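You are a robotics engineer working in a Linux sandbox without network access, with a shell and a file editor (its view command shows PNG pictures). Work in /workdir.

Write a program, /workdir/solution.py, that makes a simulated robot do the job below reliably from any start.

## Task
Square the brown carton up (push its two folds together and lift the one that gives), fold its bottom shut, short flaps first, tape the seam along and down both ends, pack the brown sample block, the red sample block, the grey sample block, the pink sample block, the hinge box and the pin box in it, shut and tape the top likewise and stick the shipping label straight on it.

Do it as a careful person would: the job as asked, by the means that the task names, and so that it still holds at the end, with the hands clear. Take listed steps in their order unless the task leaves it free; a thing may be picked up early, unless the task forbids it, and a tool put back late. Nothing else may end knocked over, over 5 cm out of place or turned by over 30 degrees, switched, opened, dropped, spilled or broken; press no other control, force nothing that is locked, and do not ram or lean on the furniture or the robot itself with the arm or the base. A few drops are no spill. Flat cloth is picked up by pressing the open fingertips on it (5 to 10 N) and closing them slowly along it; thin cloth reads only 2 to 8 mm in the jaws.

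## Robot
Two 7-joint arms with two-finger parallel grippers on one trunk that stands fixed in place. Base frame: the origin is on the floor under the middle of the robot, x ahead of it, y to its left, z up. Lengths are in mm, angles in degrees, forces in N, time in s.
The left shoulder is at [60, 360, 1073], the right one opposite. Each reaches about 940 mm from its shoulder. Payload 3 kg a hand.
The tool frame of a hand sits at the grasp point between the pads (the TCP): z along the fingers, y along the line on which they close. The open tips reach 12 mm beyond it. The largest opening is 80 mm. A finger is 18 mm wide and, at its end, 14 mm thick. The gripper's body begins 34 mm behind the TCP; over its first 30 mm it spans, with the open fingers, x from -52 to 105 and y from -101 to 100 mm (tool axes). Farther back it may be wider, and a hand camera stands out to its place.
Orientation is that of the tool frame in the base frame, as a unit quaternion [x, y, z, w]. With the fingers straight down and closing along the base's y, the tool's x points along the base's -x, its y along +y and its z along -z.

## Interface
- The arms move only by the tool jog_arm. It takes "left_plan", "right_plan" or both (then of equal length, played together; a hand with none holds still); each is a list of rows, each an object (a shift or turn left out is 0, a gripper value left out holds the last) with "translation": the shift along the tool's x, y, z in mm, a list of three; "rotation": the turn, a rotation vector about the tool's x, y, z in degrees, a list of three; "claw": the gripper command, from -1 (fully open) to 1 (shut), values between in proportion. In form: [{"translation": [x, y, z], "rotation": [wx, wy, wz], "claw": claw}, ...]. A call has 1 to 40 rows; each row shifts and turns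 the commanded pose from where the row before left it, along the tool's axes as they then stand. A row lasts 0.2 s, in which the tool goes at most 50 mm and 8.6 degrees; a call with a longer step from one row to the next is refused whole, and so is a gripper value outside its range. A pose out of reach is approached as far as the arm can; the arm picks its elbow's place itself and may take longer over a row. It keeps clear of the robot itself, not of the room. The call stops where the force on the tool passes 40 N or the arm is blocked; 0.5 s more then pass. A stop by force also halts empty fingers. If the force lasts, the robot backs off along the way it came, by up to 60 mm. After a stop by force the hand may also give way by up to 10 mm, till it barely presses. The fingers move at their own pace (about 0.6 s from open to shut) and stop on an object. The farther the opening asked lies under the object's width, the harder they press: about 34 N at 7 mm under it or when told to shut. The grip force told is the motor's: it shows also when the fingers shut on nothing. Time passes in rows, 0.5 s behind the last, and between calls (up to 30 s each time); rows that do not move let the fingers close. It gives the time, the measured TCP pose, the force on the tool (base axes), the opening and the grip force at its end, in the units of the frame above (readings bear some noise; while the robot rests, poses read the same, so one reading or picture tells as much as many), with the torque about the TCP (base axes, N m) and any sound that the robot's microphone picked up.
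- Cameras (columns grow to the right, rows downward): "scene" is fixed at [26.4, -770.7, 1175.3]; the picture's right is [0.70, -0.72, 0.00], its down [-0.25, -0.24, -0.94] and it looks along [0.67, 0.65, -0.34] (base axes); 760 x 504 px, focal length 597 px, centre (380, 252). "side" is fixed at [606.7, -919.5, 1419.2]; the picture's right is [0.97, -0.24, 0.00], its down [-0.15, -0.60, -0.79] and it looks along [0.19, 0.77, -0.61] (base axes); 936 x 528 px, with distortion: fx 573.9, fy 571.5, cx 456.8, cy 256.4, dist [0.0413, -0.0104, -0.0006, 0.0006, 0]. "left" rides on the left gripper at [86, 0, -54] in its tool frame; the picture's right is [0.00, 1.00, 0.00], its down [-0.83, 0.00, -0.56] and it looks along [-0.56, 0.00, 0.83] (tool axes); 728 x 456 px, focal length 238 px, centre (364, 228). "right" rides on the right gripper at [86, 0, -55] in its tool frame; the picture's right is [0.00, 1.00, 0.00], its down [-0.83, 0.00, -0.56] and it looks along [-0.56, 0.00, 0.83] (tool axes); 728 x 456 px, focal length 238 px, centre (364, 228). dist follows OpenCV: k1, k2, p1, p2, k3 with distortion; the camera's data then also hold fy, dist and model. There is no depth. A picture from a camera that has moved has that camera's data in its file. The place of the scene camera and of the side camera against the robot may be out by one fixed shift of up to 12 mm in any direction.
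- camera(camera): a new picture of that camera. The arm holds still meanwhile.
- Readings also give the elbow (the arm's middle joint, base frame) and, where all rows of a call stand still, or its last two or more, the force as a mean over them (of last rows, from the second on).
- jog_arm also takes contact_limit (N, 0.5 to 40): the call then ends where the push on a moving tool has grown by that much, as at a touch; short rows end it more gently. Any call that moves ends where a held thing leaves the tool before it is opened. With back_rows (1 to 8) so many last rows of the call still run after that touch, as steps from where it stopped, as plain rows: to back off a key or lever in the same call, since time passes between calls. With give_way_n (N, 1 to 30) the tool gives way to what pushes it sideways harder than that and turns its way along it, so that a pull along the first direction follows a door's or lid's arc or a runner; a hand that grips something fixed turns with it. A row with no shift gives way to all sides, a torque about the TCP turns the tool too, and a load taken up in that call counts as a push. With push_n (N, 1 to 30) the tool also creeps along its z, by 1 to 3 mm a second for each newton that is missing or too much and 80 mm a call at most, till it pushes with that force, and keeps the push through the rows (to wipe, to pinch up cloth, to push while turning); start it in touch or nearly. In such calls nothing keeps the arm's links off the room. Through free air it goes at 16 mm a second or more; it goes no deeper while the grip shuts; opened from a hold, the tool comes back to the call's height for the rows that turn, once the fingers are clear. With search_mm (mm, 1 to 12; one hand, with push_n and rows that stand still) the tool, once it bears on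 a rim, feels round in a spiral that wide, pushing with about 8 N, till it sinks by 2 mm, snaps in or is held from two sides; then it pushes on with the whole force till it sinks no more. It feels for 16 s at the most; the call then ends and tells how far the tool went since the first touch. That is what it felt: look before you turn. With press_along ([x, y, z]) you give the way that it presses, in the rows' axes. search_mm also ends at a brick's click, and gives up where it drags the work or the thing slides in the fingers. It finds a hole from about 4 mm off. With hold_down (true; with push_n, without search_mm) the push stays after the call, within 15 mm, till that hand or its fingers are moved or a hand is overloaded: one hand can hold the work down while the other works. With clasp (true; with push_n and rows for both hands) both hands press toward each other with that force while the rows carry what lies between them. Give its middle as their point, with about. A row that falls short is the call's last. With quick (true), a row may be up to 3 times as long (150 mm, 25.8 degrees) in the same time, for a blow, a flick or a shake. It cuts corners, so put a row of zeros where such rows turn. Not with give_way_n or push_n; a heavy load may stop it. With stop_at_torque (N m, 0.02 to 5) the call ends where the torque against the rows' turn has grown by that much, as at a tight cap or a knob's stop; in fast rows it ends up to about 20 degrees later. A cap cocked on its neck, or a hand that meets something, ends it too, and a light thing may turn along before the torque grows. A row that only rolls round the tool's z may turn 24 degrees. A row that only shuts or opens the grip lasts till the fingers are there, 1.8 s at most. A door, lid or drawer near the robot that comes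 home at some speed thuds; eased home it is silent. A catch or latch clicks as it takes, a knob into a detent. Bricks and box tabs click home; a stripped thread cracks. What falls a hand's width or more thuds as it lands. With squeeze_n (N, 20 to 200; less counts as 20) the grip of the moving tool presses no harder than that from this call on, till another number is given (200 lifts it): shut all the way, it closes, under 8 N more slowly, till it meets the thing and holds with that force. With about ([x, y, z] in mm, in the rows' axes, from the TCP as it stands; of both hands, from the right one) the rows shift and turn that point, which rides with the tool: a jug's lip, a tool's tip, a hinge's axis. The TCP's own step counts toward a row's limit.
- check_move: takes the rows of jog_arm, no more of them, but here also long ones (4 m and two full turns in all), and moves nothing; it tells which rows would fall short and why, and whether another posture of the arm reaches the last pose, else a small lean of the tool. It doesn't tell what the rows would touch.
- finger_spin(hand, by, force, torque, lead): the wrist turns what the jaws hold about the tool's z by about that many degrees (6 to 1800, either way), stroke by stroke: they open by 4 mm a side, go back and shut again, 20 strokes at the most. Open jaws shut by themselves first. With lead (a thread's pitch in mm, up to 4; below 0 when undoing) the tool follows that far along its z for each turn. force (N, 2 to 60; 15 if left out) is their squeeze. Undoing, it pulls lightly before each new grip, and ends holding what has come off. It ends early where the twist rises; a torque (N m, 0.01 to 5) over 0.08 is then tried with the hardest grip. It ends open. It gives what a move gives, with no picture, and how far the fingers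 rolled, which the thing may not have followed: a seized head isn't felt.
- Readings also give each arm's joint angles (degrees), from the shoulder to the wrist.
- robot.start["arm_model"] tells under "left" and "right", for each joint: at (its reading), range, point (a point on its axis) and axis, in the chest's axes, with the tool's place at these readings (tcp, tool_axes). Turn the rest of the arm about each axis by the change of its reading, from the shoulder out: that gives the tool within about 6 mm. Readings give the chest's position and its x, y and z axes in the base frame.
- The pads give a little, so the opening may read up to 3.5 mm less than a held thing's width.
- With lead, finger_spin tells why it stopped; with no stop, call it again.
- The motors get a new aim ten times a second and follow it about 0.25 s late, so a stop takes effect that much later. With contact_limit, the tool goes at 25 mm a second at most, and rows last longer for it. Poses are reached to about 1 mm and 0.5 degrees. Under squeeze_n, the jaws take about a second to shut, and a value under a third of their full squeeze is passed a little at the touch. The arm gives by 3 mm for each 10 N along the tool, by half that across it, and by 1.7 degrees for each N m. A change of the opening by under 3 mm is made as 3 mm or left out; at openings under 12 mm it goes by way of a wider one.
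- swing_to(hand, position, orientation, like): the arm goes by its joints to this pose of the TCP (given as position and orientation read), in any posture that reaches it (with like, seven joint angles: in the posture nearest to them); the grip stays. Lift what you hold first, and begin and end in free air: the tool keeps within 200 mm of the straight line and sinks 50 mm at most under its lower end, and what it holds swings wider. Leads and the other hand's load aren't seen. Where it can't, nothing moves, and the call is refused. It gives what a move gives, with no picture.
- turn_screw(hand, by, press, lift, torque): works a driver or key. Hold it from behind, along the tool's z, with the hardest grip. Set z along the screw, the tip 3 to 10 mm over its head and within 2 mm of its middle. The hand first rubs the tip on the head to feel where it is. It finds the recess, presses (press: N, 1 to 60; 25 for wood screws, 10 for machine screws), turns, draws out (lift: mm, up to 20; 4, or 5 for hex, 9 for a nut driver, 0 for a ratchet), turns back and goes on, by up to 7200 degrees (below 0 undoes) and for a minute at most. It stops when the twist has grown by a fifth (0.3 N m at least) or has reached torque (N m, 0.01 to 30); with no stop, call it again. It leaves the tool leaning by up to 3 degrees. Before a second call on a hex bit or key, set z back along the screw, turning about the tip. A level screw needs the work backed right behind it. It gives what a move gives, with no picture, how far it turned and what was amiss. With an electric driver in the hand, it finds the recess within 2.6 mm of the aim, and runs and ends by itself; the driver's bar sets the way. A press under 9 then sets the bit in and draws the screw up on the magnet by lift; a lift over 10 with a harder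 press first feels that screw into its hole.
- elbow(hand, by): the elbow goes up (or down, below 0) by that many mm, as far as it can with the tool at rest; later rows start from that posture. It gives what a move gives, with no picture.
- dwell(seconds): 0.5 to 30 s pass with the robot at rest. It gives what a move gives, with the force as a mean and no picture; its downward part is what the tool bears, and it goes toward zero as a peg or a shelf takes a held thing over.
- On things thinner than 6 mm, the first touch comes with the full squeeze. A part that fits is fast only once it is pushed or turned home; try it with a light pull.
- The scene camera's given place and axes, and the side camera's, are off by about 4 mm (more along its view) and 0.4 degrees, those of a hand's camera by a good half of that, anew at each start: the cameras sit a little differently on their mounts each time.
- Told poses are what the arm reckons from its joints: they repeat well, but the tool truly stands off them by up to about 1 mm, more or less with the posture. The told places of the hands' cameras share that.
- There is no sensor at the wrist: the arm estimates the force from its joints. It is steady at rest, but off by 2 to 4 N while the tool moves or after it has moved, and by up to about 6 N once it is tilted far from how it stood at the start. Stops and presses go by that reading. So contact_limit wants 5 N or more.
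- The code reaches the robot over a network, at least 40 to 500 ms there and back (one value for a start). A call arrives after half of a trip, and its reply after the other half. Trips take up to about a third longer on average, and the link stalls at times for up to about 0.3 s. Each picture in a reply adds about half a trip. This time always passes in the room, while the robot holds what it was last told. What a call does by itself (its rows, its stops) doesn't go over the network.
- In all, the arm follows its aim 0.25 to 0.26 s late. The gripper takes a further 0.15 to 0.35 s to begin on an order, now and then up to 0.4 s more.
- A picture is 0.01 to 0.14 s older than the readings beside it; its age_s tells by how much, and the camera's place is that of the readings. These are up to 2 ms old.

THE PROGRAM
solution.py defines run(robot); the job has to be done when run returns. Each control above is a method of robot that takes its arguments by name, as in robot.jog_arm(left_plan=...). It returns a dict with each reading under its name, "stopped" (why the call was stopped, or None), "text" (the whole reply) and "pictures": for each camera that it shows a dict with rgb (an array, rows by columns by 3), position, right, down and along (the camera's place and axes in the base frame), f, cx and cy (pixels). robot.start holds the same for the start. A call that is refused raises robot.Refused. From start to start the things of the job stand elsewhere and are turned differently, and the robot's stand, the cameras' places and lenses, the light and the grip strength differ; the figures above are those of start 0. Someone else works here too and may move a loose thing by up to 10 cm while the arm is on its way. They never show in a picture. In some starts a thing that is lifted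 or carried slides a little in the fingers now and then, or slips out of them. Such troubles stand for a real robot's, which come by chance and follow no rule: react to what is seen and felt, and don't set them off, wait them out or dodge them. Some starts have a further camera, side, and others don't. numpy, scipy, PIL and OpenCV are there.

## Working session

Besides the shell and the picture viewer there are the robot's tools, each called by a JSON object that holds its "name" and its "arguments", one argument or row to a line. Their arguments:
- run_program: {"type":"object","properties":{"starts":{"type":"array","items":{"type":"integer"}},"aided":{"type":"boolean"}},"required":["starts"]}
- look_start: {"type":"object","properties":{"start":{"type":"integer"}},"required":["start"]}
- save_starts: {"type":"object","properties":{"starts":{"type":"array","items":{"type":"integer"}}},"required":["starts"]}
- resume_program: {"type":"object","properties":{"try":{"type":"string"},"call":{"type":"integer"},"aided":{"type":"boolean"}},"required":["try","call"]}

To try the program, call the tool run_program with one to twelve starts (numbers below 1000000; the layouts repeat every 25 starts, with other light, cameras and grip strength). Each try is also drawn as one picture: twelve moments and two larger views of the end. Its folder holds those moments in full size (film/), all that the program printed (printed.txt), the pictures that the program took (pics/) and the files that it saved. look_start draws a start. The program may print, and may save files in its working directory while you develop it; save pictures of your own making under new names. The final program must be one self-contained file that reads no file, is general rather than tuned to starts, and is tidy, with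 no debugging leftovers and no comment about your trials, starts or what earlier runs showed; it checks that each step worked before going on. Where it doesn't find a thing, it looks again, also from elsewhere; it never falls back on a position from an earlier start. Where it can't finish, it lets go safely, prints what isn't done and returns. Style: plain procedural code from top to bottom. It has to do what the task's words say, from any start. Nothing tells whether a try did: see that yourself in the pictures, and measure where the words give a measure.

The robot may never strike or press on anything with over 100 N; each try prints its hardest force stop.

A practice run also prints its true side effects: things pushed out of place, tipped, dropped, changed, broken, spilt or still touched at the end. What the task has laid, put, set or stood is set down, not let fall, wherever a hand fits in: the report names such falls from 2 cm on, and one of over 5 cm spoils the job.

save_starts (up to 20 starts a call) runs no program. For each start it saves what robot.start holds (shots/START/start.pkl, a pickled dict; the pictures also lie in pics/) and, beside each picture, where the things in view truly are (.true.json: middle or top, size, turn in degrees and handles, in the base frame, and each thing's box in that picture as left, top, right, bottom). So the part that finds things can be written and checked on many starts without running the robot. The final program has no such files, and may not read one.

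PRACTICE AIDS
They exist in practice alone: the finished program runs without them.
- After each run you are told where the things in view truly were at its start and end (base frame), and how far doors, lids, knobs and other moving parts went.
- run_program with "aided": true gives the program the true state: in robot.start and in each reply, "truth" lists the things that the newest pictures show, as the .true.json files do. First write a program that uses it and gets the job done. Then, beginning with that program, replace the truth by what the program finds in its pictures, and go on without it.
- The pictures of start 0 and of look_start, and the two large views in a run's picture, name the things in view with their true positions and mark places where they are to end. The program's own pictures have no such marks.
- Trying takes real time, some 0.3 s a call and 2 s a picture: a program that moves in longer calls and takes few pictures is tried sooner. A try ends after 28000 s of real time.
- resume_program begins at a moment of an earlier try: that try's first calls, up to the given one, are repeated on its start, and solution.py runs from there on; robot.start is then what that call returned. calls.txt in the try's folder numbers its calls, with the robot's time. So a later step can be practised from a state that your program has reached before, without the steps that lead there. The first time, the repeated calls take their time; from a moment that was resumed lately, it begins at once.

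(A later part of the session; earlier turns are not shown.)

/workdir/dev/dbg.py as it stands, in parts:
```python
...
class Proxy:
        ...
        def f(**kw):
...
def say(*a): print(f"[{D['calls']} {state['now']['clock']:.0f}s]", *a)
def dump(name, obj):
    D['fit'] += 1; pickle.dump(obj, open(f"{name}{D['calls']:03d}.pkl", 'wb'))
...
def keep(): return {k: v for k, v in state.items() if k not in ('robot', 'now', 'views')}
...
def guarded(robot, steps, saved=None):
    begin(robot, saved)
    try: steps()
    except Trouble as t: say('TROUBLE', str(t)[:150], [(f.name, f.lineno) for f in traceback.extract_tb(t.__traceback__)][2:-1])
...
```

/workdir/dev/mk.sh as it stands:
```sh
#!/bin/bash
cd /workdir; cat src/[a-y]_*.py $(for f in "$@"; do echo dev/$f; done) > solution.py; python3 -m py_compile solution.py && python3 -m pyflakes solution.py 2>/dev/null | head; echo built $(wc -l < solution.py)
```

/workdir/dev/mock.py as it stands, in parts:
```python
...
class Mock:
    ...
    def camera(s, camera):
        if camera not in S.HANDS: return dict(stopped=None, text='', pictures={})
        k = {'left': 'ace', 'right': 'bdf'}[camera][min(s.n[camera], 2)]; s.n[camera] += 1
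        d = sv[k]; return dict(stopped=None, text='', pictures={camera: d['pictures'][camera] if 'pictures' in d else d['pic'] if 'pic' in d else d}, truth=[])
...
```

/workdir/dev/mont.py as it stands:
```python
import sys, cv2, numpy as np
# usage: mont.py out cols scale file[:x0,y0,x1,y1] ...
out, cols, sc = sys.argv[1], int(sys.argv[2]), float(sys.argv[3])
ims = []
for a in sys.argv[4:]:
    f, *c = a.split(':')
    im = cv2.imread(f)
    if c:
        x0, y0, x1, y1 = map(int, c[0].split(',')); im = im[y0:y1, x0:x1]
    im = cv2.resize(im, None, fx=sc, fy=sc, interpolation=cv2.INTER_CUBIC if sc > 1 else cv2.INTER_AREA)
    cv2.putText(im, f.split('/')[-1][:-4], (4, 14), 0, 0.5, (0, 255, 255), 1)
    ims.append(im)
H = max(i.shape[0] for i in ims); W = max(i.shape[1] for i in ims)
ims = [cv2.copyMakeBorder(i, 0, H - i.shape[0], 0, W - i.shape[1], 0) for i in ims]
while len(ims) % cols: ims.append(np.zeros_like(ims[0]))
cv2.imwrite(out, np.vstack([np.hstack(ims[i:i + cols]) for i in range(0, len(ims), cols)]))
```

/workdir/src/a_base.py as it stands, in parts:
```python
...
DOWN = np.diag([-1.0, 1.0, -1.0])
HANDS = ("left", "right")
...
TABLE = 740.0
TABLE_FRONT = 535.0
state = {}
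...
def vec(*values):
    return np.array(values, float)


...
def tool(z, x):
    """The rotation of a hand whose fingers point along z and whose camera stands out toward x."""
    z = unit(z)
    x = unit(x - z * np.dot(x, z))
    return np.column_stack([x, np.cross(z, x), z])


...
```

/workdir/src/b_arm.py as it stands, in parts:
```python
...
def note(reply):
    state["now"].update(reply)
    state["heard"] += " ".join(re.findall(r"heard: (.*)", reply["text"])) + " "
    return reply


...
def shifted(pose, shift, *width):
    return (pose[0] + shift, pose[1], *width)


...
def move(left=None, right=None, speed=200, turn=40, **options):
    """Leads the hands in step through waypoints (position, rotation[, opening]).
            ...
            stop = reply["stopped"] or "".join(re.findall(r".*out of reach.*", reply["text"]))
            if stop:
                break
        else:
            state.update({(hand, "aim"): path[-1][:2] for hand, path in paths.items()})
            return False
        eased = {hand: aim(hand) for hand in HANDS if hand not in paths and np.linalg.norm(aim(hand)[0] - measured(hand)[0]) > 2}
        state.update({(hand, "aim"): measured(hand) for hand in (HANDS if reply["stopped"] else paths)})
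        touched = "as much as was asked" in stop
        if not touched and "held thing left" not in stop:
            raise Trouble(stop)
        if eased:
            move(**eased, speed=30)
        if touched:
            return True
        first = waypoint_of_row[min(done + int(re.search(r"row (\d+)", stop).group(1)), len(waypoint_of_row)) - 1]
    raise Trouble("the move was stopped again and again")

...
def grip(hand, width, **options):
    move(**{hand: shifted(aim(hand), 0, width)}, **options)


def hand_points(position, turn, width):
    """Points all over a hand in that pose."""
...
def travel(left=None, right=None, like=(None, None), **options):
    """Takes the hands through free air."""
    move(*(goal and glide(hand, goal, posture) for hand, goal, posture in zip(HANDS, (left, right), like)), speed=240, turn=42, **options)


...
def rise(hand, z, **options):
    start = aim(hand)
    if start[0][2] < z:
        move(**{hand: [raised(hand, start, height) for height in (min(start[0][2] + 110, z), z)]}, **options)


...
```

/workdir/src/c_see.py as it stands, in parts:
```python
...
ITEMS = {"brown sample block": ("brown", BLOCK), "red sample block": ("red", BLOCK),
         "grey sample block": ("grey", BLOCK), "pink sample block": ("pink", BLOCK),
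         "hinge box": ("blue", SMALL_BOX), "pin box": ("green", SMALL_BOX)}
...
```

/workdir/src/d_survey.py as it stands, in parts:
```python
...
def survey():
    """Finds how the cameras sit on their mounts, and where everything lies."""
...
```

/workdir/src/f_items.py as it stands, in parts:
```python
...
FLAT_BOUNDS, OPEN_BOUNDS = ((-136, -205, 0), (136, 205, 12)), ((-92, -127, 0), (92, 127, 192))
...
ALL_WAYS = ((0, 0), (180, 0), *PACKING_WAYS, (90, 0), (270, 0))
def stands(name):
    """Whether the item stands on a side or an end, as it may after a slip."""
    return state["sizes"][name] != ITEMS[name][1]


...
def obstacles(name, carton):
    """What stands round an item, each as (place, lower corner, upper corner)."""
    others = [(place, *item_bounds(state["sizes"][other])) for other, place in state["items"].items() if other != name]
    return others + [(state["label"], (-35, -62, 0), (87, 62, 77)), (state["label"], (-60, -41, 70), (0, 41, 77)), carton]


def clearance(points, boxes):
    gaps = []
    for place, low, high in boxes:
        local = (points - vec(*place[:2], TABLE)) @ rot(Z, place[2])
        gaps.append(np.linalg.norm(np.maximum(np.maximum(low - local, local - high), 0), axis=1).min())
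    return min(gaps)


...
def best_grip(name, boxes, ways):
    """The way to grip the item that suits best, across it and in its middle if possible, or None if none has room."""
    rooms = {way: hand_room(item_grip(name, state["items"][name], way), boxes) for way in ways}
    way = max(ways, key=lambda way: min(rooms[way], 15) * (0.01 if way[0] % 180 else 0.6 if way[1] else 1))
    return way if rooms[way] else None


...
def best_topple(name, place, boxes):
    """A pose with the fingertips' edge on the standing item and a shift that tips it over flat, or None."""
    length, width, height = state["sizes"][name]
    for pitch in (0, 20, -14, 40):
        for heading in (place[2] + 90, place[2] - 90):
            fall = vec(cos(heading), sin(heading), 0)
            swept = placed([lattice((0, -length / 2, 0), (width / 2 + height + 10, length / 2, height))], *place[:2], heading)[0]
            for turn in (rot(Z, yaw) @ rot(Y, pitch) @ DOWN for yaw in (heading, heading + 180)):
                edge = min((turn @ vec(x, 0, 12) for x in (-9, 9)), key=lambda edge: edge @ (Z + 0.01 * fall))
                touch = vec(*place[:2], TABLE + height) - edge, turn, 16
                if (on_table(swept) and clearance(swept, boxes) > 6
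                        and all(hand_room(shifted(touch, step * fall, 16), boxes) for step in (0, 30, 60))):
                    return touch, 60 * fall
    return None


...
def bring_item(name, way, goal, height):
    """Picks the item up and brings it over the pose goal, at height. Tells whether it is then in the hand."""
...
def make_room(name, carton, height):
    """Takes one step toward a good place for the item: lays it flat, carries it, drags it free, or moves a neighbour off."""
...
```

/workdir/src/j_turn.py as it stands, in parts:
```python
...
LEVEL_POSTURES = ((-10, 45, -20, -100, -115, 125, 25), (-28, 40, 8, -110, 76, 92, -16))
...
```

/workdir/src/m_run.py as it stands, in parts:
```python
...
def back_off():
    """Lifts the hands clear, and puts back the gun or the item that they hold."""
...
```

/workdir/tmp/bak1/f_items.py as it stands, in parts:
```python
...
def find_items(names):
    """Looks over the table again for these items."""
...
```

{"name": "run_program", "arguments": {
  "starts": [23,5,13,14,6,2],
  "aided": true
}}

```text
start 23: the program crashed; ended at 248 s after 144 calls; force stops 0; side effects: sp red was dropped, not set down; sp grey was dropped, not set down; sp hinges was dropped, not set down; sample block was let fall 8 cm into its place; sample block was let fall 7 cm into its place; hinge box was let fall 5 cm into its place; picture: runs/083_start23/film.png
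truly, at the start (base frame, mm): brown carton middle [765.0, -216.0, 742.0], turned -90.0 degrees; sample block middle [649.0, 92.0, 751.0], turned -85.0 degrees; brown carton inside top [720.0, -216.0, 828.0], turned -90.0 degrees; sample block middle [725.0, 97.0, 751.0], turned -74.0 degrees; sample block middle [736.0, 212.0, 751.0], turned 95.0 degrees; sample block middle [723.0, -18.0, 751.0], turned 82.0 degrees; hinge box middle [630.0, 192.0, 756.0], turned 66.0 degrees; pin box middle [851.0, 168.0, 756.0], turned 33.0 degrees; shipping label middle [806.0, 10.0, 815.0], turned -90.0 degrees; brown carton left bottom flap middle [675.0, -180.0, 749.0], turned to 0.0 degrees (shut 90.0, open 0.0); brown carton front bottom flap middle [671.0, -215.0, 742.0], turned to 0.0 degrees (shut 90.0, open 0.0); brown carton back bottom flap middle [670.0, -385.0, 752.0], turned to 0.0 degrees (shut 90.0, open 0.0); brown carton left wall middle [765.0, -181.0, 749.0], turned to 2.0 degrees (shut 90.0, open 0.0); brown carton right bottom flap middle [674.0, -420.0, 745.0], turned to -0.0 degrees (shut 90.0, open 0.0); brown carton back wall middle [764.0, -386.0, 752.0], turned to 178.0 degrees (shut 90.0, open 0.0); brown carton right wall middle [764.0, -421.0, 745.0], turned to 2.0 degrees (shut 90.0, open 0.0)
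truly, at the end (base frame, mm): 
truly, parts that move: brown carton left bottom flap turns from 90 (shut) to 0 (open) degrees: 0 at the start, 0 to 0 on the way, 0 at the end; brown carton front bottom flap turns from 90 (shut) to 0 (open) degrees: 0 at the start, 0 to 0 on the way, 0 at the end; brown carton back bottom flap turns from 90 (shut) to 0 (open) degrees: 0 at the start, 0 to 0 on the way, 0 at the end; brown carton left wall turns from 90 (shut) to 0 (open) degrees: 2 at the start, 2 to 2 on the way, 2 at the end; brown carton right bottom flap turns from 90 (shut) to 0 (open) degrees: -0 at the start, -0 to -0 on the way, -0 at the end; brown carton back wall turns from 90 (shut) to 0 (open) degrees: 178 at the start, 178 to 178 on the way, 178 at the end; brown carton right wall turns from 90 (shut) to 0 (open) degrees: 2 at the start, 2 to 2 on the way, 2 at the end; brown carton right top flap turns from 90 (shut) to 0 (open) degrees: -0 at the start, -0 to -0 on the way, -0 at the end
[42 65s] hinge h45/44 e5 t90 > T0 h32/32 e4 t180
[61 97s] grey  h22/22 e6 t0
[73 116s] pin b no way
[92 151s] red s h22/22 e4 t0
[111 189s] grey  h22/22 e6 t0
Traceback (most recent call last):
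  File "solution.py", line 1910, in run
    guarded(robot, steps)
    ~~~~~~~^^^^^^^^^^^^^^
  File "solution.py", line 1855, in guarded
    try: steps()
         ~~~~~^^
  File "solution.py", line 1904, in steps
    log.append((f"T{np.degrees(np.arccos(-top[0][1][2, 2])):.0f} " if top else 'M ') + check(name))
                                                                                       ~~~~~^^^^^^
  File "solution.py", line 1879, in check
    ts = things(); p = state['items'][name]; t = min(ts, key=lambda t: np.linalg.norm(t['centre'][:2] - p[:2]))
                                                 ~~~^^^^^^^^^^^^^^^^^^^^^^^^^^^^^^^^^^^^^^^^^^^^^^^^^^^^^^^^^^^
ValueError: min() iterable argument is empty

start 5: the program ran to its end; ended at 28 s after 22 calls; force stops 0; side effects: sp hinges is still touched; picture: runs/083_start5/film.png
truly, at the start (base frame, mm): brown carton middle [737.0, -156.0, 742.0], turned -99.0 degrees; sample block middle [624.0, 94.0, 751.0], turned -86.0 degrees; brown carton inside top [693.0, -149.0, 828.0], turned -99.0 degrees; sample block middle [572.0, 218.0, 751.0], turned 78.0 degrees; sample block middle [877.0, 221.0, 751.0], turned -134.0 degrees; sample block middle [748.0, 270.0, 751.0], turned 76.0 degrees; hinge box middle [737.0, 92.0, 756.0], turned 106.0 degrees; pin box middle [665.0, 251.0, 756.0], turned -68.0 degrees; shipping label middle [907.0, 81.0, 815.0], turned -111.0 degrees; brown carton back bottom flap middle [618.0, -310.0, 752.0], turned to 0.0 degrees (shut 90.0, open 0.0); brown carton front bottom flap middle [644.0, -142.0, 742.0], turned to 0.0 degrees (shut 90.0, open 0.0); brown carton left bottom flap middle [653.0, -108.0, 749.0], turned to 0.0 degrees (shut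 90.0, open 0.0); brown carton back wall middle [711.0, -324.0, 752.0], turned to 178.0 degrees (shut 90.0, open 0.0); brown carton right bottom flap middle [617.0, -345.0, 745.0], turned to -0.0 degrees (shut 90.0, open 0.0); brown carton left wall middle [742.0, -121.0, 749.0], turned to 2.0 degrees (shut 90.0, open 0.0); brown carton right wall middle [706.0, -359.0, 745.0], turned to 2.0 degrees (shut 90.0, open 0.0)
truly, at the end (base frame, mm): brown carton middle [737.0, -156.0, 742.0], turned -99.0 degrees; sample block middle [624.0, 94.0, 751.0], turned -86.0 degrees; brown carton inside top [693.0, -149.0, 828.0], turned -99.0 degrees; sample block middle [572.0, 218.0, 751.0], turned 78.0 degrees; sample block middle [877.0, 221.0, 751.0], turned -134.0 degrees; sample block middle [748.0, 270.0, 751.0], turned 76.0 degrees; hinge box middle [754.0, 125.0, 886.0], turned 59.0 degrees; pin box middle [665.0, 251.0, 756.0], turned -68.0 degrees; shipping label middle [907.0, 81.0, 815.0], turned -111.0 degrees; label feeder middle [931.0, 72.0, 777.0], turned -111.0 degrees; brown carton left wall middle [742.0, -121.0, 749.0], turned to 2.0 degrees (shut 90.0, open 0.0); brown carton left bottom flap middle [653.0, -108.0, 749.0], turned to 0.0 degrees (shut 90.0, open 0.0); brown carton back wall middle [711.0, -324.0, 752.0], turned to 178.0 degrees (shut 90.0, open 0.0); brown carton left top flap middle [831.0, -135.0, 749.0], turned to 0.0 degrees (shut 90.0, open 0.0); brown carton right wall middle [706.0, -359.0, 745.0], turned to 2.0 degrees (shut 90.0, open 0.0); brown carton back bottom flap middle [618.0, -310.0, 752.0], turned to 0.0 degrees (shut 90.0, open 0.0)
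truly, parts that move: brown carton back bottom flap turns from 90 (shut) to 0 (open) degrees: 0 at the start, 0 to 0 on the way, 0 at the end; brown carton front bottom flap turns from 90 (shut) to 0 (open) degrees: 0 at the start, 0 to 0 on the way, 0 at the end; brown carton left bottom flap turns from 90 (shut) to 0 (open) degrees: 0 at the start, 0 to 0 on the way, 0 at the end; brown carton back wall turns from 90 (shut) to 0 (open) degrees: 178 at the start, 178 to 178 on the way, 178 at the end; brown carton right bottom flap turns from 90 (shut) to 0 (open) degrees: -0 at the start, -0 to -0 on the way, -0 at the end; brown carton left wall turns from 90 (shut) to 0 (open) degrees: 2 at the start, 2 to 2 on the way, 2 at the end; brown carton right wall turns from 90 (shut) to 0 (open) degrees: 2 at the start, 2 to 2 on the way, 2 at the end; brown carton right top flap turns from 90 (shut) to 0 (open) degrees: -0 at the start, -0 to -0 on the way, -0 at the end
[22 28s] TROUBLE left hand out of reach, approached as far as the arm can: row 1 (row 1: joint 6 at its end (1 is at the shoulder); short by 32.0 mm and 0.0 degrees) []

start 13: the program ran to its end; ended at 143 s after 89 calls; force stops 0; side effects: sp grey is still touched; picture: runs/083_start13/film.png
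truly, at the start (base frame, mm): brown carton middle [740.0, -123.0, 742.0], turned -90.0 degrees; sample block middle [619.0, 150.0, 751.0], turned -170.0 degrees; brown carton inside top [695.0, -123.0, 828.0], turned -90.0 degrees; sample block middle [591.0, 262.0, 751.0], turned 110.0 degrees; sample block middle [785.0, 60.0, 751.0], turned 94.0 degrees; sample block middle [670.0, 77.0, 751.0], turned -177.0 degrees; hinge box middle [667.0, 296.0, 756.0], turned 96.0 degrees; pin box middle [731.0, 179.0, 756.0], turned -153.0 degrees; shipping label middle [913.0, 89.0, 815.0], turned -109.0 degrees; brown carton back bottom flap middle [646.0, -293.0, 752.0], turned to 0.0 degrees (shut 90.0, open 0.0); brown carton right bottom flap middle [650.0, -328.0, 745.0], turned to -0.0 degrees (shut 90.0, open 0.0); brown carton back wall middle [740.0, -293.0, 752.0], turned to 178.0 degrees (shut 90.0, open 0.0); brown carton front bottom flap middle [646.0, -123.0, 742.0], turned to 0.0 degrees (shut 90.0, open 0.0); brown carton left bottom flap middle [650.0, -88.0, 749.0], turned to 0.0 degrees (shut 90.0, open 0.0); brown carton right wall middle [740.0, -328.0, 745.0], turned to 2.0 degrees (shut 90.0, open 0.0); brown carton left wall middle [740.0, -88.0, 749.0], turned to 2.0 degrees (shut 90.0, open 0.0)
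truly, at the end (base frame, mm): brown carton middle [740.0, -123.0, 742.0], turned -90.0 degrees; sample block middle [619.0, 150.0, 751.0], turned -170.0 degrees; brown carton inside top [695.0, -123.0, 828.0], turned -90.0 degrees; sample block middle [591.0, 262.0, 751.0], turned 110.0 degrees; sample block middle [755.0, 37.0, 882.0], turned 60.0 degrees; sample block middle [670.0, 77.0, 751.0], turned -177.0 degrees; hinge box middle [715.0, 271.0, 756.0], turned -88.0 degrees; pin box middle [731.0, 179.0, 756.0], turned -153.0 degrees; shipping label middle [913.0, 89.0, 815.0], turned -109.0 degrees; brown carton left wall middle [740.0, -88.0, 749.0], turned to 2.0 degrees (shut 90.0, open 0.0); brown carton left top flap middle [830.0, -88.0, 749.0], turned to 0.0 degrees (shut 90.0, open 0.0); brown carton left bottom flap middle [650.0, -88.0, 749.0], turned to 0.0 degrees (shut 90.0, open 0.0); label feeder middle [938.0, 80.0, 777.0], turned -109.0 degrees; brown carton front top flap middle [834.0, -123.0, 742.0], turned to 0.0 degrees (shut 90.0, open 0.0); brown carton front bottom flap middle [646.0, -123.0, 742.0], turned to 0.0 degrees (shut 90.0, open 0.0); brown carton back bottom flap middle [646.0, -293.0, 752.0], turned to 0.0 degrees (shut 90.0, open 0.0)
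truly, parts that move: brown carton back bottom flap turns from 90 (shut) to 0 (open) degrees: 0 at the start, 0 to 0 on the way, 0 at the end; brown carton right bottom flap turns from 90 (shut) to 0 (open) degrees: -0 at the start, -0 to -0 on the way, -0 at the end; brown carton back wall turns from 90 (shut) to 0 (open) degrees: 178 at the start, 178 to 178 on the way, 178 at the end; brown carton front bottom flap turns from 90 (shut) to 0 (open) degrees: 0 at the start, 0 to 0 on the way, 0 at the end; brown carton left bottom flap turns from 90 (shut) to 0 (open) degrees: 0 at the start, 0 to 0 on the way, 0 at the end; brown carton right wall turns from 90 (shut) to 0 (open) degrees: 2 at the start, 2 to 2 on the way, 2 at the end; brown carton left wall turns from 90 (shut) to 0 (open) degrees: 2 at the start, 2 to 2 on the way, 2 at the end; brown carton back top flap turns from 90 (shut) to 0 (open) degrees: 0 at the start, 0 to 0 on the way, 0 at the end
[76 120s] hinge h45/44 e3 t90 > M h45/44 e0 t90 > T0 h45/44 e3 t90 > T0 h32/32 e3 t0
[89 143s] TROUBLE left hand out of reach, approached as far as the arm can: row 1 (row 1: joint 6 at its end (1 is at the shoulder); short by 27.0 mm and 0.0 degrees) []

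start 14: the program ran to its end; ended at 174 s after 96 calls; force stops 1, the hardest at 40 N; side effects: sp pink is still touched; sp hinges is still touched; sp red was dropped, not set down; sp grey was dropped, not set down; sample block was let fall 6 cm into its place; sample block was let fall 5 cm into its place; picture: runs/083_start14/film.png
truly, at the start (base frame, mm): brown carton middle [735.0, -205.0, 742.0], turned -90.0 degrees; sample block middle [632.0, -15.0, 751.0], turned 78.0 degrees; brown carton inside top [690.0, -205.0, 828.0], turned -90.0 degrees; sample block middle [740.0, 197.0, 751.0], turned -101.0 degrees; sample block middle [717.0, -14.0, 751.0], turned -176.0 degrees; sample block middle [628.0, 195.0, 751.0], turned -164.0 degrees; hinge box middle [889.0, 128.0, 756.0], turned 14.0 degrees; pin box middle [772.0, 51.0, 756.0], turned -3.0 degrees; shipping label middle [865.0, 25.0, 815.0], turned -90.0 degrees; brown carton back bottom flap middle [641.0, -375.0, 752.0], turned to 0.0 degrees (shut 90.0, open 0.0); brown carton front bottom flap middle [641.0, -205.0, 742.0], turned to 0.0 degrees (shut 90.0, open 0.0); brown carton left bottom flap middle [645.0, -170.0, 749.0], turned to 0.0 degrees (shut 90.0, open 0.0); brown carton right bottom flap middle [645.0, -410.0, 745.0], turned to -0.0 degrees (shut 90.0, open 0.0); label feeder middle [891.0, 25.0, 777.0], turned -90.0 degrees; brown carton back wall middle [735.0, -375.0, 752.0], turned to 178.0 degrees (shut 90.0, open 0.0); brown carton left wall middle [735.0, -170.0, 749.0], turned to 2.0 degrees (shut 90.0, open 0.0)
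truly, at the end (base frame, mm): brown carton middle [735.0, -205.0, 742.0], turned -90.0 degrees; sample block middle [632.0, -15.0, 751.0], turned 78.0 degrees; brown carton inside top [690.0, -205.0, 828.0], turned -90.0 degrees; sample block middle [761.0, 228.0, 751.0], turned 145.0 degrees; sample block middle [689.0, 69.0, 751.0], turned 150.0 degrees; sample block middle [623.0, 198.0, 751.0], turned -163.0 degrees; hinge box middle [754.0, 141.0, 814.0], turned 59.0 degrees; pin box middle [760.0, 37.0, 756.0], turned -6.0 degrees; shipping label middle [865.0, 25.0, 815.0], turned -90.0 degrees; label feeder middle [891.0, 25.0, 777.0], turned -90.0 degrees; brown carton back wall middle [735.0, -375.0, 752.0], turned to 178.0 degrees (shut 90.0, open 0.0); brown carton back bottom flap middle [641.0, -375.0, 752.0], turned to 0.0 degrees (shut 90.0, open 0.0); brown carton left wall middle [735.0, -170.0, 749.0], turned to 2.0 degrees (shut 90.0, open 0.0); brown carton right wall middle [735.0, -410.0, 745.0], turned to 2.0 degrees (shut 90.0, open 0.0); brown carton right bottom flap middle [645.0, -410.0, 745.0], turned to -0.0 degrees (shut 90.0, open 0.0); brown carton left top flap middle [825.0, -170.0, 749.0], turned to 0.0 degrees (shut 90.0, open 0.0)
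truly, parts that move: brown carton back bottom flap turns from 90 (shut) to 0 (open) degrees: 0 at the start, 0 to 0 on the way, 0 at the end; brown carton front bottom flap turns from 90 (shut) to 0 (open) degrees: 0 at the start, 0 to 0 on the way, 0 at the end; brown carton left bottom flap turns from 90 (shut) to 0 (open) degrees: 0 at the start, 0 to 0 on the way, 0 at the end; brown carton right bottom flap turns from 90 (shut) to 0 (open) degrees: -0 at the start, -0 to -0 on the way, -0 at the end; brown carton back wall turns from 90 (shut) to 0 (open) degrees: 178 at the start, 178 to 178 on the way, 178 at the end; brown carton left wall turns from 90 (shut) to 0 (open) degrees: 2 at the start, 2 to 2 on the way, 2 at the end; brown carton right wall turns from 90 (shut) to 0 (open) degrees: 2 at the start, 2 to 2 on the way, 2 at the end; brown carton back top flap turns from 90 (shut) to 0 (open) degrees: 0 at the start, 0 to 0 on the way, 0 at the end
[21 38s] hinge no way
[40 74s] grey  h22/22 e0 t0
[52 92s] pin b no way
[71 129s] red s h22/54 e9 t30
[83 148s] grey  no way
[96 174s] TROUBLE stopped in row 2 (left hand): the force on the tool passed its limit at 40 N (the readings are from after the stop); the commanded pose is now the mea []

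start 6: the program ran to its end; ended at 297 s after 155 calls; force stops 0; side effects: sp brown is still touched; sample block was let fall 5 cm into its place; sample block was let fall 5 cm into its place; pin box was let fall 4 cm into its place; picture: runs/083_start6/film.png
truly, at the start (base frame, mm): brown carton middle [709.0, -138.0, 742.0], turned -91.0 degrees; sample block middle [591.0, 50.0, 751.0], turned 172.0 degrees; brown carton inside top [665.0, -137.0, 828.0], turned -91.0 degrees; sample block middle [595.0, 133.0, 751.0], turned 22.0 degrees; sample block middle [685.0, 45.0, 751.0], turned -105.0 degrees; sample block middle [683.0, 146.0, 751.0], turned -80.0 degrees; hinge box middle [776.0, 91.0, 756.0], turned -72.0 degrees; pin box middle [764.0, 193.0, 756.0], turned 126.0 degrees; shipping label middle [869.0, 68.0, 815.0], turned -99.0 degrees; brown carton back bottom flap middle [611.0, -305.0, 752.0], turned to 0.0 degrees (shut 90.0, open 0.0); brown carton front bottom flap middle [615.0, -135.0, 742.0], turned to 0.0 degrees (shut 90.0, open 0.0); brown carton left bottom flap middle [620.0, -100.0, 749.0], turned to 0.0 degrees (shut 90.0, open 0.0); brown carton right bottom flap middle [614.0, -341.0, 745.0], turned to -0.0 degrees (shut 90.0, open 0.0); brown carton back wall middle [705.0, -307.0, 752.0], turned to 178.0 degrees (shut 90.0, open 0.0); brown carton left wall middle [710.0, -103.0, 749.0], turned to 2.0 degrees (shut 90.0, open 0.0); brown carton right wall middle [704.0, -343.0, 745.0], turned to 2.0 degrees (shut 90.0, open 0.0)
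truly, at the end (base frame, mm): brown carton middle [709.0, -138.0, 742.0], turned -91.0 degrees; sample block middle [619.0, 50.0, 827.0], turned 60.0 degrees; brown carton inside top [665.0, -137.0, 828.0], turned -91.0 degrees; sample block middle [749.0, 17.0, 751.0], turned 153.0 degrees; sample block middle [655.0, 212.0, 751.0], turned 55.0 degrees; sample block middle [688.0, 142.0, 751.0], turned -83.0 degrees; hinge box middle [778.0, 150.0, 756.0], turned -72.0 degrees; pin box middle [715.0, 267.0, 756.0], turned -122.0 degrees; shipping label middle [869.0, 68.0, 815.0], turned -99.0 degrees; brown carton left bottom flap middle [620.0, -101.0, 749.0], turned to 0.0 degrees (shut 90.0, open 0.0); brown carton left wall middle [710.0, -103.0, 749.0], turned to 2.0 degrees (shut 90.0, open 0.0); brown carton front bottom flap middle [616.0, -136.0, 742.0], turned to 0.0 degrees (shut 90.0, open 0.0); brown carton left top flap middle [800.0, -105.0, 749.0], turned to 0.0 degrees (shut 90.0, open 0.0); brown carton front top flap middle [803.0, -140.0, 742.0], turned to 0.0 degrees (shut 90.0, open 0.0); label feeder middle [894.0, 64.0, 777.0], turned -99.0 degrees; brown carton back wall middle [705.0, -308.0, 752.0], turned to 178.0 degrees (shut 90.0, open 0.0)
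truly, parts that move: brown carton back bottom flap turns from 90 (shut) to 0 (open) degrees: 0 at the start, 0 to 0 on the way, 0 at the end; brown carton front bottom flap turns from 90 (shut) to 0 (open) degrees: 0 at the start, 0 to 0 on the way, 0 at the end; brown carton left bottom flap turns from 90 (shut) to 0 (open) degrees: 0 at the start, 0 to 0 on the way, 0 at the end; brown carton right bottom flap turns from 90 (shut) to 0 (open) degrees: -0 at the start, -0 to -0 on the way, -0 at the end; brown carton back wall turns from 90 (shut) to 0 (open) degrees: 178 at the start, 178 to 178 on the way, 178 at the end; brown carton left wall turns from 90 (shut) to 0 (open) degrees: 2 at the start, 2 to 2 on the way, 2 at the end; brown carton right wall turns from 90 (shut) to 0 (open) degrees: 2 at the start, 2 to 2 on the way, 2 at the end; brown carton right top flap turns from 90 (shut) to 0 (open) degrees: -0 at the start, -0 to -0 on the way, -0 at the end
[26 34s] hinge no way
[45 67s] grey  h22/22 e1 t0
[92 163s] pin b h45/44 e2 t90 > T0 h45/44 e2 t90 > T0 h32/32 e2 t180
[111 201s] red s h22/22 e1 t0
[130 242s] grey  h22/22 e2 t0
[142 270s] hinge no way
[155 297s] TROUBLE left hand out of reach, approached as far as the arm can: row 2 (row 2: joint 5 at its end (1 is at the shoulder); short by 12.0 mm and 0.0 degrees) []

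start 2: the program ran to its end; ended at 20 s after 16 calls; force stops 1, the hardest at 40 N; side effects: sp hinges is still touched; picture: runs/083_start2/film.png
truly, at the start (base frame, mm): brown carton middle [735.0, -205.0, 742.0], turned -90.0 degrees; sample block middle [592.0, 147.0, 751.0], turned 164.0 degrees; brown carton inside top [690.0, -205.0, 828.0], turned -90.0 degrees; sample block middle [670.0, -5.0, 751.0], turned -103.0 degrees; sample block middle [708.0, 196.0, 751.0], turned 53.0 degrees; sample block middle [654.0, 75.0, 751.0], turned 2.0 degrees; hinge box middle [773.0, 30.0, 756.0], turned -86.0 degrees; pin box middle [847.0, 160.0, 756.0], turned 83.0 degrees; shipping label middle [865.0, 25.0, 815.0], turned -90.0 degrees; brown carton back bottom flap middle [641.0, -375.0, 752.0], turned to 0.0 degrees (shut 90.0, open 0.0); brown carton right bottom flap middle [645.0, -410.0, 745.0], turned to -0.0 degrees (shut 90.0, open 0.0); brown carton back wall middle [735.0, -375.0, 752.0], turned to 178.0 degrees (shut 90.0, open 0.0); brown carton front bottom flap middle [641.0, -205.0, 742.0], turned to 0.0 degrees (shut 90.0, open 0.0); brown carton left bottom flap middle [645.0, -170.0, 749.0], turned to 0.0 degrees (shut 90.0, open 0.0); brown carton right wall middle [735.0, -410.0, 745.0], turned to 2.0 degrees (shut 90.0, open 0.0); brown carton left wall middle [735.0, -170.0, 749.0], turned to 2.0 degrees (shut 90.0, open 0.0)
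truly, at the end (base frame, mm): brown carton middle [735.0, -205.0, 742.0], turned -90.0 degrees; sample block middle [592.0, 147.0, 751.0], turned 164.0 degrees; brown carton inside top [690.0, -205.0, 828.0], turned -90.0 degrees; sample block middle [670.0, -5.0, 751.0], turned -103.0 degrees; sample block middle [708.0, 196.0, 751.0], turned 53.0 degrees; sample block middle [654.0, 75.0, 751.0], turned 2.0 degrees; hinge box middle [773.0, 30.0, 756.0], turned -86.0 degrees; pin box middle [847.0, 160.0, 756.0], turned 83.0 degrees; shipping label middle [865.0, 25.0, 815.0], turned -90.0 degrees; label feeder middle [891.0, 25.0, 777.0], turned -90.0 degrees; brown carton left wall middle [735.0, -170.0, 749.0], turned to 2.0 degrees (shut 90.0, open 0.0); brown carton left top flap middle [825.0, -170.0, 749.0], turned to 0.0 degrees (shut 90.0, open 0.0); brown carton left bottom flap middle [645.0, -170.0, 749.0], turned to 0.0 degrees (shut 90.0, open 0.0); brown carton front top flap middle [829.0, -205.0, 742.0], turned to 0.0 degrees (shut 90.0, open 0.0); brown carton front bottom flap middle [641.0, -205.0, 742.0], turned to 0.0 degrees (shut 90.0, open 0.0); brown carton back wall middle [735.0, -375.0, 752.0], turned to 178.0 degrees (shut 90.0, open 0.0)
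truly, parts that move: brown carton back bottom flap turns from 90 (shut) to 0 (open) degrees: 0 at the start, 0 to 0 on the way, 0 at the end; brown carton right bottom flap turns from 90 (shut) to 0 (open) degrees: -0 at the start, -0 to -0 on the way, -0 at the end; brown carton back wall turns from 90 (shut) to 0 (open) degrees: 178 at the start, 178 to 178 on the way, 178 at the end; brown carton front bottom flap turns from 90 (shut) to 0 (open) degrees: 0 at the start, 0 to 0 on the way, 0 at the end; brown carton left bottom flap turns from 90 (shut) to 0 (open) degrees: 0 at the start, 0 to 0 on the way, 0 at the end; brown carton right wall turns from 90 (shut) to 0 (open) degrees: 2 at the start, 2 to 2 on the way, 2 at the end; brown carton left wall turns from 90 (shut) to 0 (open) degrees: 2 at the start, 2 to 2 on the way, 2 at the end; brown carton back top flap turns from 90 (shut) to 0 (open) degrees: 0 at the start, 0 to 0 on the way, 0 at the end
[16 20s] TROUBLE stopped in row 5 (left hand): the force on the tool passed its limit at 40 N (the readings are from after the stop); the commanded pose is now the mea [('make_room', 1119), ('drag_item', 1099)]
```

```bash
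cd /workdir && sed -n 1095,1102p runs/083_start2/solution.py; cut -c1-220 runs/083_start2/trace.txt | tail -6; echo; cut -c1-200 runs/083_start23/trace.txt | tail -22; ls runs/083_start2/pics runs/083_start2/film | tr '\n' ' '; ls runs/083_start23/pics | tail -6
```

```text
    if approach_item(name, touch, height):
        touch = shifted(touch, vec(*(state["items"][name] - planned)[:2], 0), touch[2])
        grip("left", touch[2], squeeze_n=200)
        move(left=shifted(touch, 12 * Z), speed=100)
        move(left=shifted(touch, -6 * Z), contact_limit=6, speed=20)
        move(left=[shifted(aim("left"), -1.5 * Z), shifted(aim("left"), shift - 1.5 * Z)], speed=50)
        rise("left", height)
        find_items()
10 12.6 approach_item [775, 27, 880] F[-1.1, -0.3, 1.0] T[0.04, -0.19, -0.09] o80.1 q[24, 50, 2, 75, -12, 43, 33]  
11 13.4 approach_item [774, 27, 876] F[-0.8, 0.1, 0.8] T[0.0, -0.23, -0.02] o80.1 q[24, 50, 2, 75, -12, 43, 33]  
12 14.5 settle   
14 16.3 drag_item [774, 27, 876] F[-0.8, 0.1, 0.8] T[0.0, -0.24, 0.01] o16.2 q[24, 50, 2, 75, -12, 43, 33]  
15 17.7 drag_item [773, 29, 798] F[-1.4, 0.4, 1.4] T[-0.14, -0.13, -0.14] o16.2 q[24, 58, 1, 73, -12, 37, 34]  
16 19.5 drag_item [774, 29, 786] F[-0.9, 0.3, 3.5] T[-0.07, -0.04, -0.09] o16.2 q[25, 60, 1, 72, -12, 36, 34] stopped in row 5 (left hand): the force on the tool passed its limit at 40 N (the readings 

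118 203.8 bring_item [596, 238, 768] F[0.4, 2.4, 1.1] T[-0.48, 0.13, 0.03] o71.0 q[3, 32, 9, 125, -11, 23, -186]  
119 204.7 bring_item [596, 238, 783] F[-0.2, 2.3, -1.5] T[-0.43, 0.02, -0.05] o71.0 q[2, 30, 10, 126, -11, 25, -186]  
120 206.1 bring_item [596, 239, 900] F[-0.4, 1.6, -3.9] T[-0.32, -0.03, 0.03] o71.0 q[0, 15, 13, 127, -5, 38, -190]  
121 212.4 bring_item [626, 235, 900] F[0.2, 0.3, -0.9] T[-0.22, 0.04, 0.07] o71.0 q[28, 19, -15, 121, 8, 40, 7]  
122 213.5 settle   
123 218.8 steps [625, 236, 900] F[0.0, 1.7, -0.7] T[-0.17, -0.01, -0.15] o71.0 q[6, 16, 5, 132, 146, 30, -161]  
124 219.7 steps [626, 236, 822] F[-3.4, 2.2, 0.3] T[-0.19, -0.01, 0.04] o71.0 q[7, 27, 2, 130, 150, 38, -168]  
125 220.9 steps [626, 236, 822] F[-2.5, 2.7, 1.1] T[-0.27, -0.01, -0.19] o80.0 q[7, 26, 2, 130, 150, 38, -168]  
126 222.0 steps [625, 235, 940] F[-0.9, 1.5, -0.5] T[-0.14, 0.13, -0.09] o80.0 q[7, 10, 4, 132, 142, 26, -155]  
127 227.6 steps [670, 110, 1030] F[1.4, -0.9, -2.7] T[-0.15, 0.18, -0.08] o80.0 q[29, 21, -8, 96, 4, 63, 20]  
128 228.6 pictures [669, 110, 1031] F[0.2, 2.0, 0.2] T[-0.26, 0.07, 0.01] o80.0 q[27, 26, -7, 87, 6, 75, 18]  
131 231.7 approach_item [628, 230, 881] F[1.3, 2.3, -0.8] T[-0.4, 0.32, 0.08] o80.0 q[18, 22, -5, 120, 3, 39, -19]  
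132 232.6 approach_item [628, 230, 887] F[-0.7, 0.6, -1.2] T[-0.23, -0.05, -0.04] o80.0 q[18, 21, -6, 120, 3, 40, -19]  
133 233.7 settle   
135 235.2 drag_item [628, 230, 887] F[-0.6, 0.6, -1.3] T[-0.23, -0.04, -0.04] o16.0 q[18, 21, -6, 120, 3, 40, -19]  
136 236.6 drag_item [628, 230, 810] F[-0.3, 2.6, 1.9] T[-0.42, -0.03, 0.05] o16.0 q[17, 30, -4, 120, 5, 30, -20]  
137 238.2 drag_item [628, 231, 797] F[0.3, 1.2, 4.2] T[-0.26, 0.03, 0.1] o16.0 q[17, 32, -4, 119, 5, 29, -20] stopped in row 5 (left hand): the force on the tool changed by as much as was asked; the c
138 240.3 drag_item [679, 201, 796] F[-1.1, 2.9, 0.2] T[-0.54, 0.09, 0.04] o16.0 q[18, 39, -4, 106, 4, 35, -18]  
139 241.7 drag_item [679, 202, 880] F[-1.3, 3.2, 0.4] T[-0.55, -0.17, 0.03] o16.0 q[18, 29, -4, 107, 3, 44, -17]  
140 243.0 pictures [679, 202, 991] F[-1.0, 0.7, 0.6] T[-0.21, 0.02, -0.07] o16.0 q[18, 20, -4, 104, 2, 56, -16]  
141 245.5 pictures [669, 111, 1030] F[0.2, 1.4, 0.0] T[-0.28, 0.02, 0.04] o80.0 q[26, 26, -5, 88, 5, 74, 19]  
143 247.6 steps [669, 110, 1031] F[-3.2, 2.2, 1.2] T[-0.4, -0.22, 0.04] o80.0 q[27, 21, -5, 96, 2, 63, 21]  
runs/083_start2/film: 00_0s.png 01_0s.png 02_5s.png 03_5s.png 04_5s.png 05_13s.png 06_13s.png 07_18s.png 08_18s.png 09_18s.png 10_20s.png 11_20s.png  runs/083_start2/pics: 000_left.json 000_left.png 000_right.json 000_right.png 000_scene.json 000_scene.png 000_side.json 000_side.png 002_left.json 002_left.png 003_right.json 003_right.png 005_left.json 005_left.png 007_right.json 007_right.png 009_left.json 009_left.png 010_right.json 010_right.png 015_left.json 015_left.png 161_left.json
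161_left.png
170_left.json
170_left.png
172_left.json
172_left.png
```

```bash
cd /workdir && python3 dev/mont.py /tmp/m.png 3 0.66 runs/083_start23/pics/{161,170,172}_left.png runs/083_start23/film/1[01]_*.png; grep -rhoE "passed its limit.{0,420}" runs/*/printed.txt runs/*/calls.txt 2>/dev/null | sort | uniq -c | sort -rn | head -5; tail -3 runs/083_start2/calls.txt | cut -c1-400; grep -A1 -E "drag_item.*as was asked" runs/083_start{6,13,23}/trace.txt | cut -c1-150
```

```text
      5 passed its limit at 44 N (the readings are from after the stop); the commanded pose is now the measured one
      5 passed its limit at 40 N (the readings are from after the stop); the commanded pose is now the measured one
      3 passed its limit at 49 N (the readings are
      2 passed its limit at 48 N (the readings are
      2 passed its limit at 47 N (the readings are from after the stop); the commanded pose is now the measured one
14 16.3 s jog_arm
15 17.7 s jog_arm
16 19.5 s jog_arm
runs/083_start6/trace.txt:71 120.3 drag_item [735, 254, 797] F[1.2, 0.5, 2.2] T[-0.19, 0.09, 0.13] o15.8 q[-17, 50, 30, 93, -33, 46, -184] stopped in 
runs/083_start6/trace.txt-72 122.3 drag_item [683, 285, 795] F[1.0, 1.3, -0.2] T[-0.16, 0.03, 0.03] o15.8 q[-23, 43, 31, 107, -34, 39, -184]  
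--
runs/083_start6/trace.txt:85 148.8 drag_item [736, 253, 797] F[1.4, 0.4, 2.4] T[0.02, 0.13, 0.04] o16.3 q[-21, 53, 36, 92, -38, 48, -182] stopped in r
runs/083_start6/trace.txt-86 150.8 drag_item [684, 286, 795] F[-0.1, 0.1, 0.2] T[-0.04, -0.13, -0.01] o16.3 q[-28, 45, 36, 106, -39, 42, -181]  
--
runs/083_start6/trace.txt:137 257.4 drag_item [776, 91, 786] F[1.6, 0.0, 0.6] T[-0.08, 0.04, 0.05] o16.3 q[4, 56, 18, 86, -15, 22, -195] stopped in ro
runs/083_start6/trace.txt-138 259.7 drag_item [777, 155, 786] F[-6.3, 4.1, 14.3] T[0.08, -0.17, 0.25] o16.2 q[-7, 55, 24, 91, -23, 21, -195]  
--
runs/083_start13/trace.txt:55 91.6 drag_item [696, 270, 798] F[0.9, -0.2, -0.8] T[0.1, 0.13, 0.18] o15.9 q[14, 39, -7, 105, 7, 36, 4] stopped in row 5
runs/083_start13/trace.txt-56 93.7 drag_item [755, 269, 796] F[0.1, -1.0, -1.0] T[0.04, -0.04, 0.07] o15.9 q[13, 48, -6, 89, 7, 44, 4]  
--
runs/083_start13/trace.txt:69 111.1 drag_item [694, 270, 798] F[0.9, 0.7, -0.4] T[-0.09, 0.17, 0.13] o16.1 q[14, 39, -6, 106, 7, 36, 4] stopped in row
runs/083_start13/trace.txt-70 113.2 drag_item [753, 269, 796] F[-0.1, -0.5, 0.0] T[-0.06, 0.11, -0.06] o16.1 q[13, 48, -6, 90, 6, 43, 4]  
--
runs/083_start23/trace.txt:35 50.9 drag_item [618, 226, 797] F[-0.1, 0.7, 2.4] T[-0.15, 0.13, 0.15] o15.6 q[-23, 38, 35, 119, -38, 34, -169] stopped i
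runs/083_start23/trace.txt-36 52.9 drag_item [565, 255, 796] F[0.0, 0.1, 1.0] T[-0.1, 0.01, -0.02] o15.6 q[-28, 31, 36, 131, -40, 28, -169]  
--
runs/083_start23/trace.txt:137 238.2 drag_item [628, 231, 797] F[0.3, 1.2, 4.2] T[-0.26, 0.03, 0.1] o16.0 q[17, 32, -4, 119, 5, 29, -20] stopped in ro
runs/083_start23/trace.txt-138 240.3 drag_item [679, 201, 796] F[-1.1, 2.9, 0.2] T[-0.54, 0.09, 0.04] o16.0 q[18, 39, -4, 106, 4, 35, -18]  
```

View /tmp/m.png

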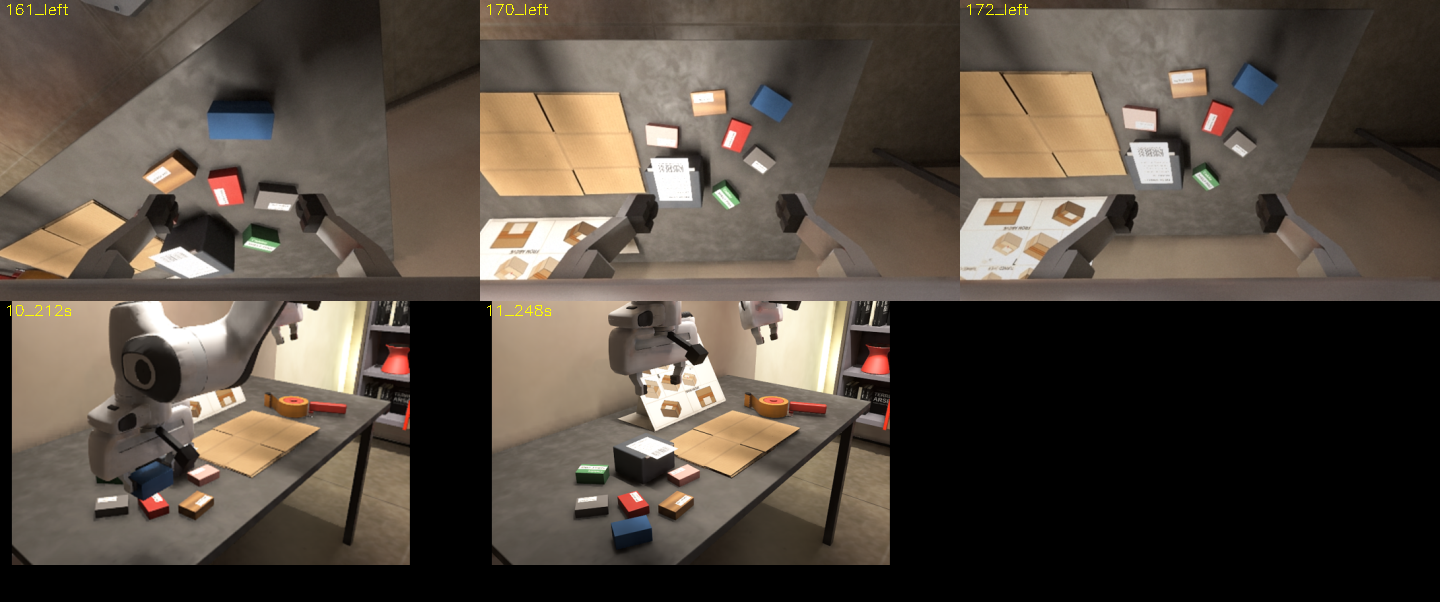

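```bash
cd /workdir && python3 - <<'E'
s=open('src/f_items.py').read()
s=s.replace("return touch, 60 * fall\n","return touch, 60 * fall - 6 * Z\n")
s=s.replace('''        move(left=shifted(touch, 12 * Z), speed=100)
        move(left=shifted(touch, -6 * Z), contact_limit=6, speed=20)''','''        move(left=shifted(touch, 10 * Z), speed=100)
        move(left=shifted(touch, -6 * Z), contact_limit=6, speed=12)''')
open('src/f_items.py','w').write(s)
s=open('src/b_arm.py').read()
s=s.replace('''        touched = "as much as was asked" in stop
''','''        touched = "as much as was asked" in stop or ("contact_limit" in options and "passed its limit" in stop and "back" not in stop)
''')
open('src/b_arm.py','w').write(s)
E
grep -n "contact_limit" src/*.py | cut -c1-170
cat > dev/x1.py <<'E'

def run(robot):
    def things():
        r = state['robot'].camera(camera='left'); note(r)
        return [t for t in r['truth'] if t['name'] in ('sample block', 'hinge box', 'pin box')]
    def check(name):
        ts = things(); p = state['items'][name]
        if not ts: return f"h{state['sizes'][name][2]}/?"
        t = min(ts, key=lambda t: np.linalg.norm(t['centre'][:2] - p[:2]))
        dump('items', dict(truth=ts, state=keep()))
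        return f"h{state['sizes'][name][2]}/{2 * (t['centre'][2] - TABLE):.0f} e{np.linalg.norm(t['centre'][:2] - p[:2]):.0f} t{t['tilt']:.0f}"
    def trial(k, name, box):
        boxes = obstacles(name, box)
        way = best_grip(name, boxes, ((90, 0), (270, 0))) if k % 3 != 2 else None
        way = way or best_grip(name, boxes, ALL_WAYS)
        if way is None: return say(name[:5], 'no way')
        R = tool(vec(0.35, -1, -0.12), Z)
        spots = [vec(x, y, TABLE + 66) for x in range(610, 760, 15) for y in range(150, int(state['table end']) - 55, 10)]
        spot = max(spots, key=lambda s: min(clearance(s[None] - 36 * Z, boxes) - 35, 3 * clearance(hand_points(s, R, 80)[::3], boxes), s[0] - TABLE_FRONT - 40, state['table end'] - s[1] - 30))
        if not bring_item(name, way, (spot, DOWN), 930): return say(name[:5], 'lost', check(name))
        travel(left=(spot + 130 * Z, R), like=LEVEL_POSTURES); move(left=(spot, R), speed=100); grip('left', 80); state['left', 'load'] = None
        move(left=(spot + 130 * Z, R)); travel(left=(vec(670, 110, 1030), DOWN, 80))
        find_items(); log = [check(name)]
        for _ in range(5):
            if not stands(name): break
            top = best_topple(name, state['items'][name], obstacles(name, box))
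            make_room(name, box, 880); rise('left', 990); travel(left=(vec(670, 110, 1030), DOWN, 80))
            log.append((f"T{np.degrees(np.arccos(-top[0][1][2, 2])):.0f} " if top else 'M ') + check(name))
        say(name[:5], ' > '.join(log))
    def steps():
        for h in HANDS: state[h, 'load'] = None
        state['shape'] = None
        survey(); box = (state['carton'], *FLAT_BOUNDS)
        for k, name in enumerate([list(ITEMS)[i] for i in (2, 4, 2, 1, 2, 5, 5, 3, 0)]):
            try: trial(k, name, box)
            except Trouble as t:
                say(name[:5], 'TROUBLE', str(t)[:90], [(f.name, f.lineno) for f in traceback.extract_tb(t.__traceback__)][1:4])
                if 'found' in str(t): return say([(u['name'][:3], vec(*u['centre']), u['tilt']) for u in things()])
                back_off(); find_items()
    guarded(robot, steps)
E
bash dev/mk.sh dbg.py x1.py
```

```text
src/b_arm.py:114:    Gives True if a touch under contact_limit ended the move; any other stop is a Trouble.
src/b_arm.py:141:        touched = "as much as was asked" in stop or ("contact_limit" in options and "passed its limit" in stop and "back" not in stop)
src/e_gun.py:60:    if not move(right=hold, contact_limit=15):
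src/e_gun.py:120:        move(right=hold, contact_limit=10, speed=20)
src/f_items.py:162:    move(left=shifted(hold, max(-5, lowest - hold[0][2]) * Z), contact_limit=6, speed=20)
src/f_items.py:175:    if not move(left=hold, contact_limit=7):
src/f_items.py:205:        move(left=shifted(touch, -6 * Z), contact_limit=6, speed=12)
src/g_square.py:28:        move(right=shifted(touch, -16 * Z), contact_limit=8)
src/i_tape.py:35:    if not gun_sits_well() or not move(right=shifted(touch, -12 * Z), contact_limit=6, speed=15):
src/l_label.py:82:    move(**{other: dab_pose(-LABEL_ASIDE, -42, -6, 60)}, contact_limit=6, speed=15)
src/l_label.py:105:    move(right=dab_pose(x, y - 50, -6, 80), contact_limit=6, speed=15)
built 1912
```

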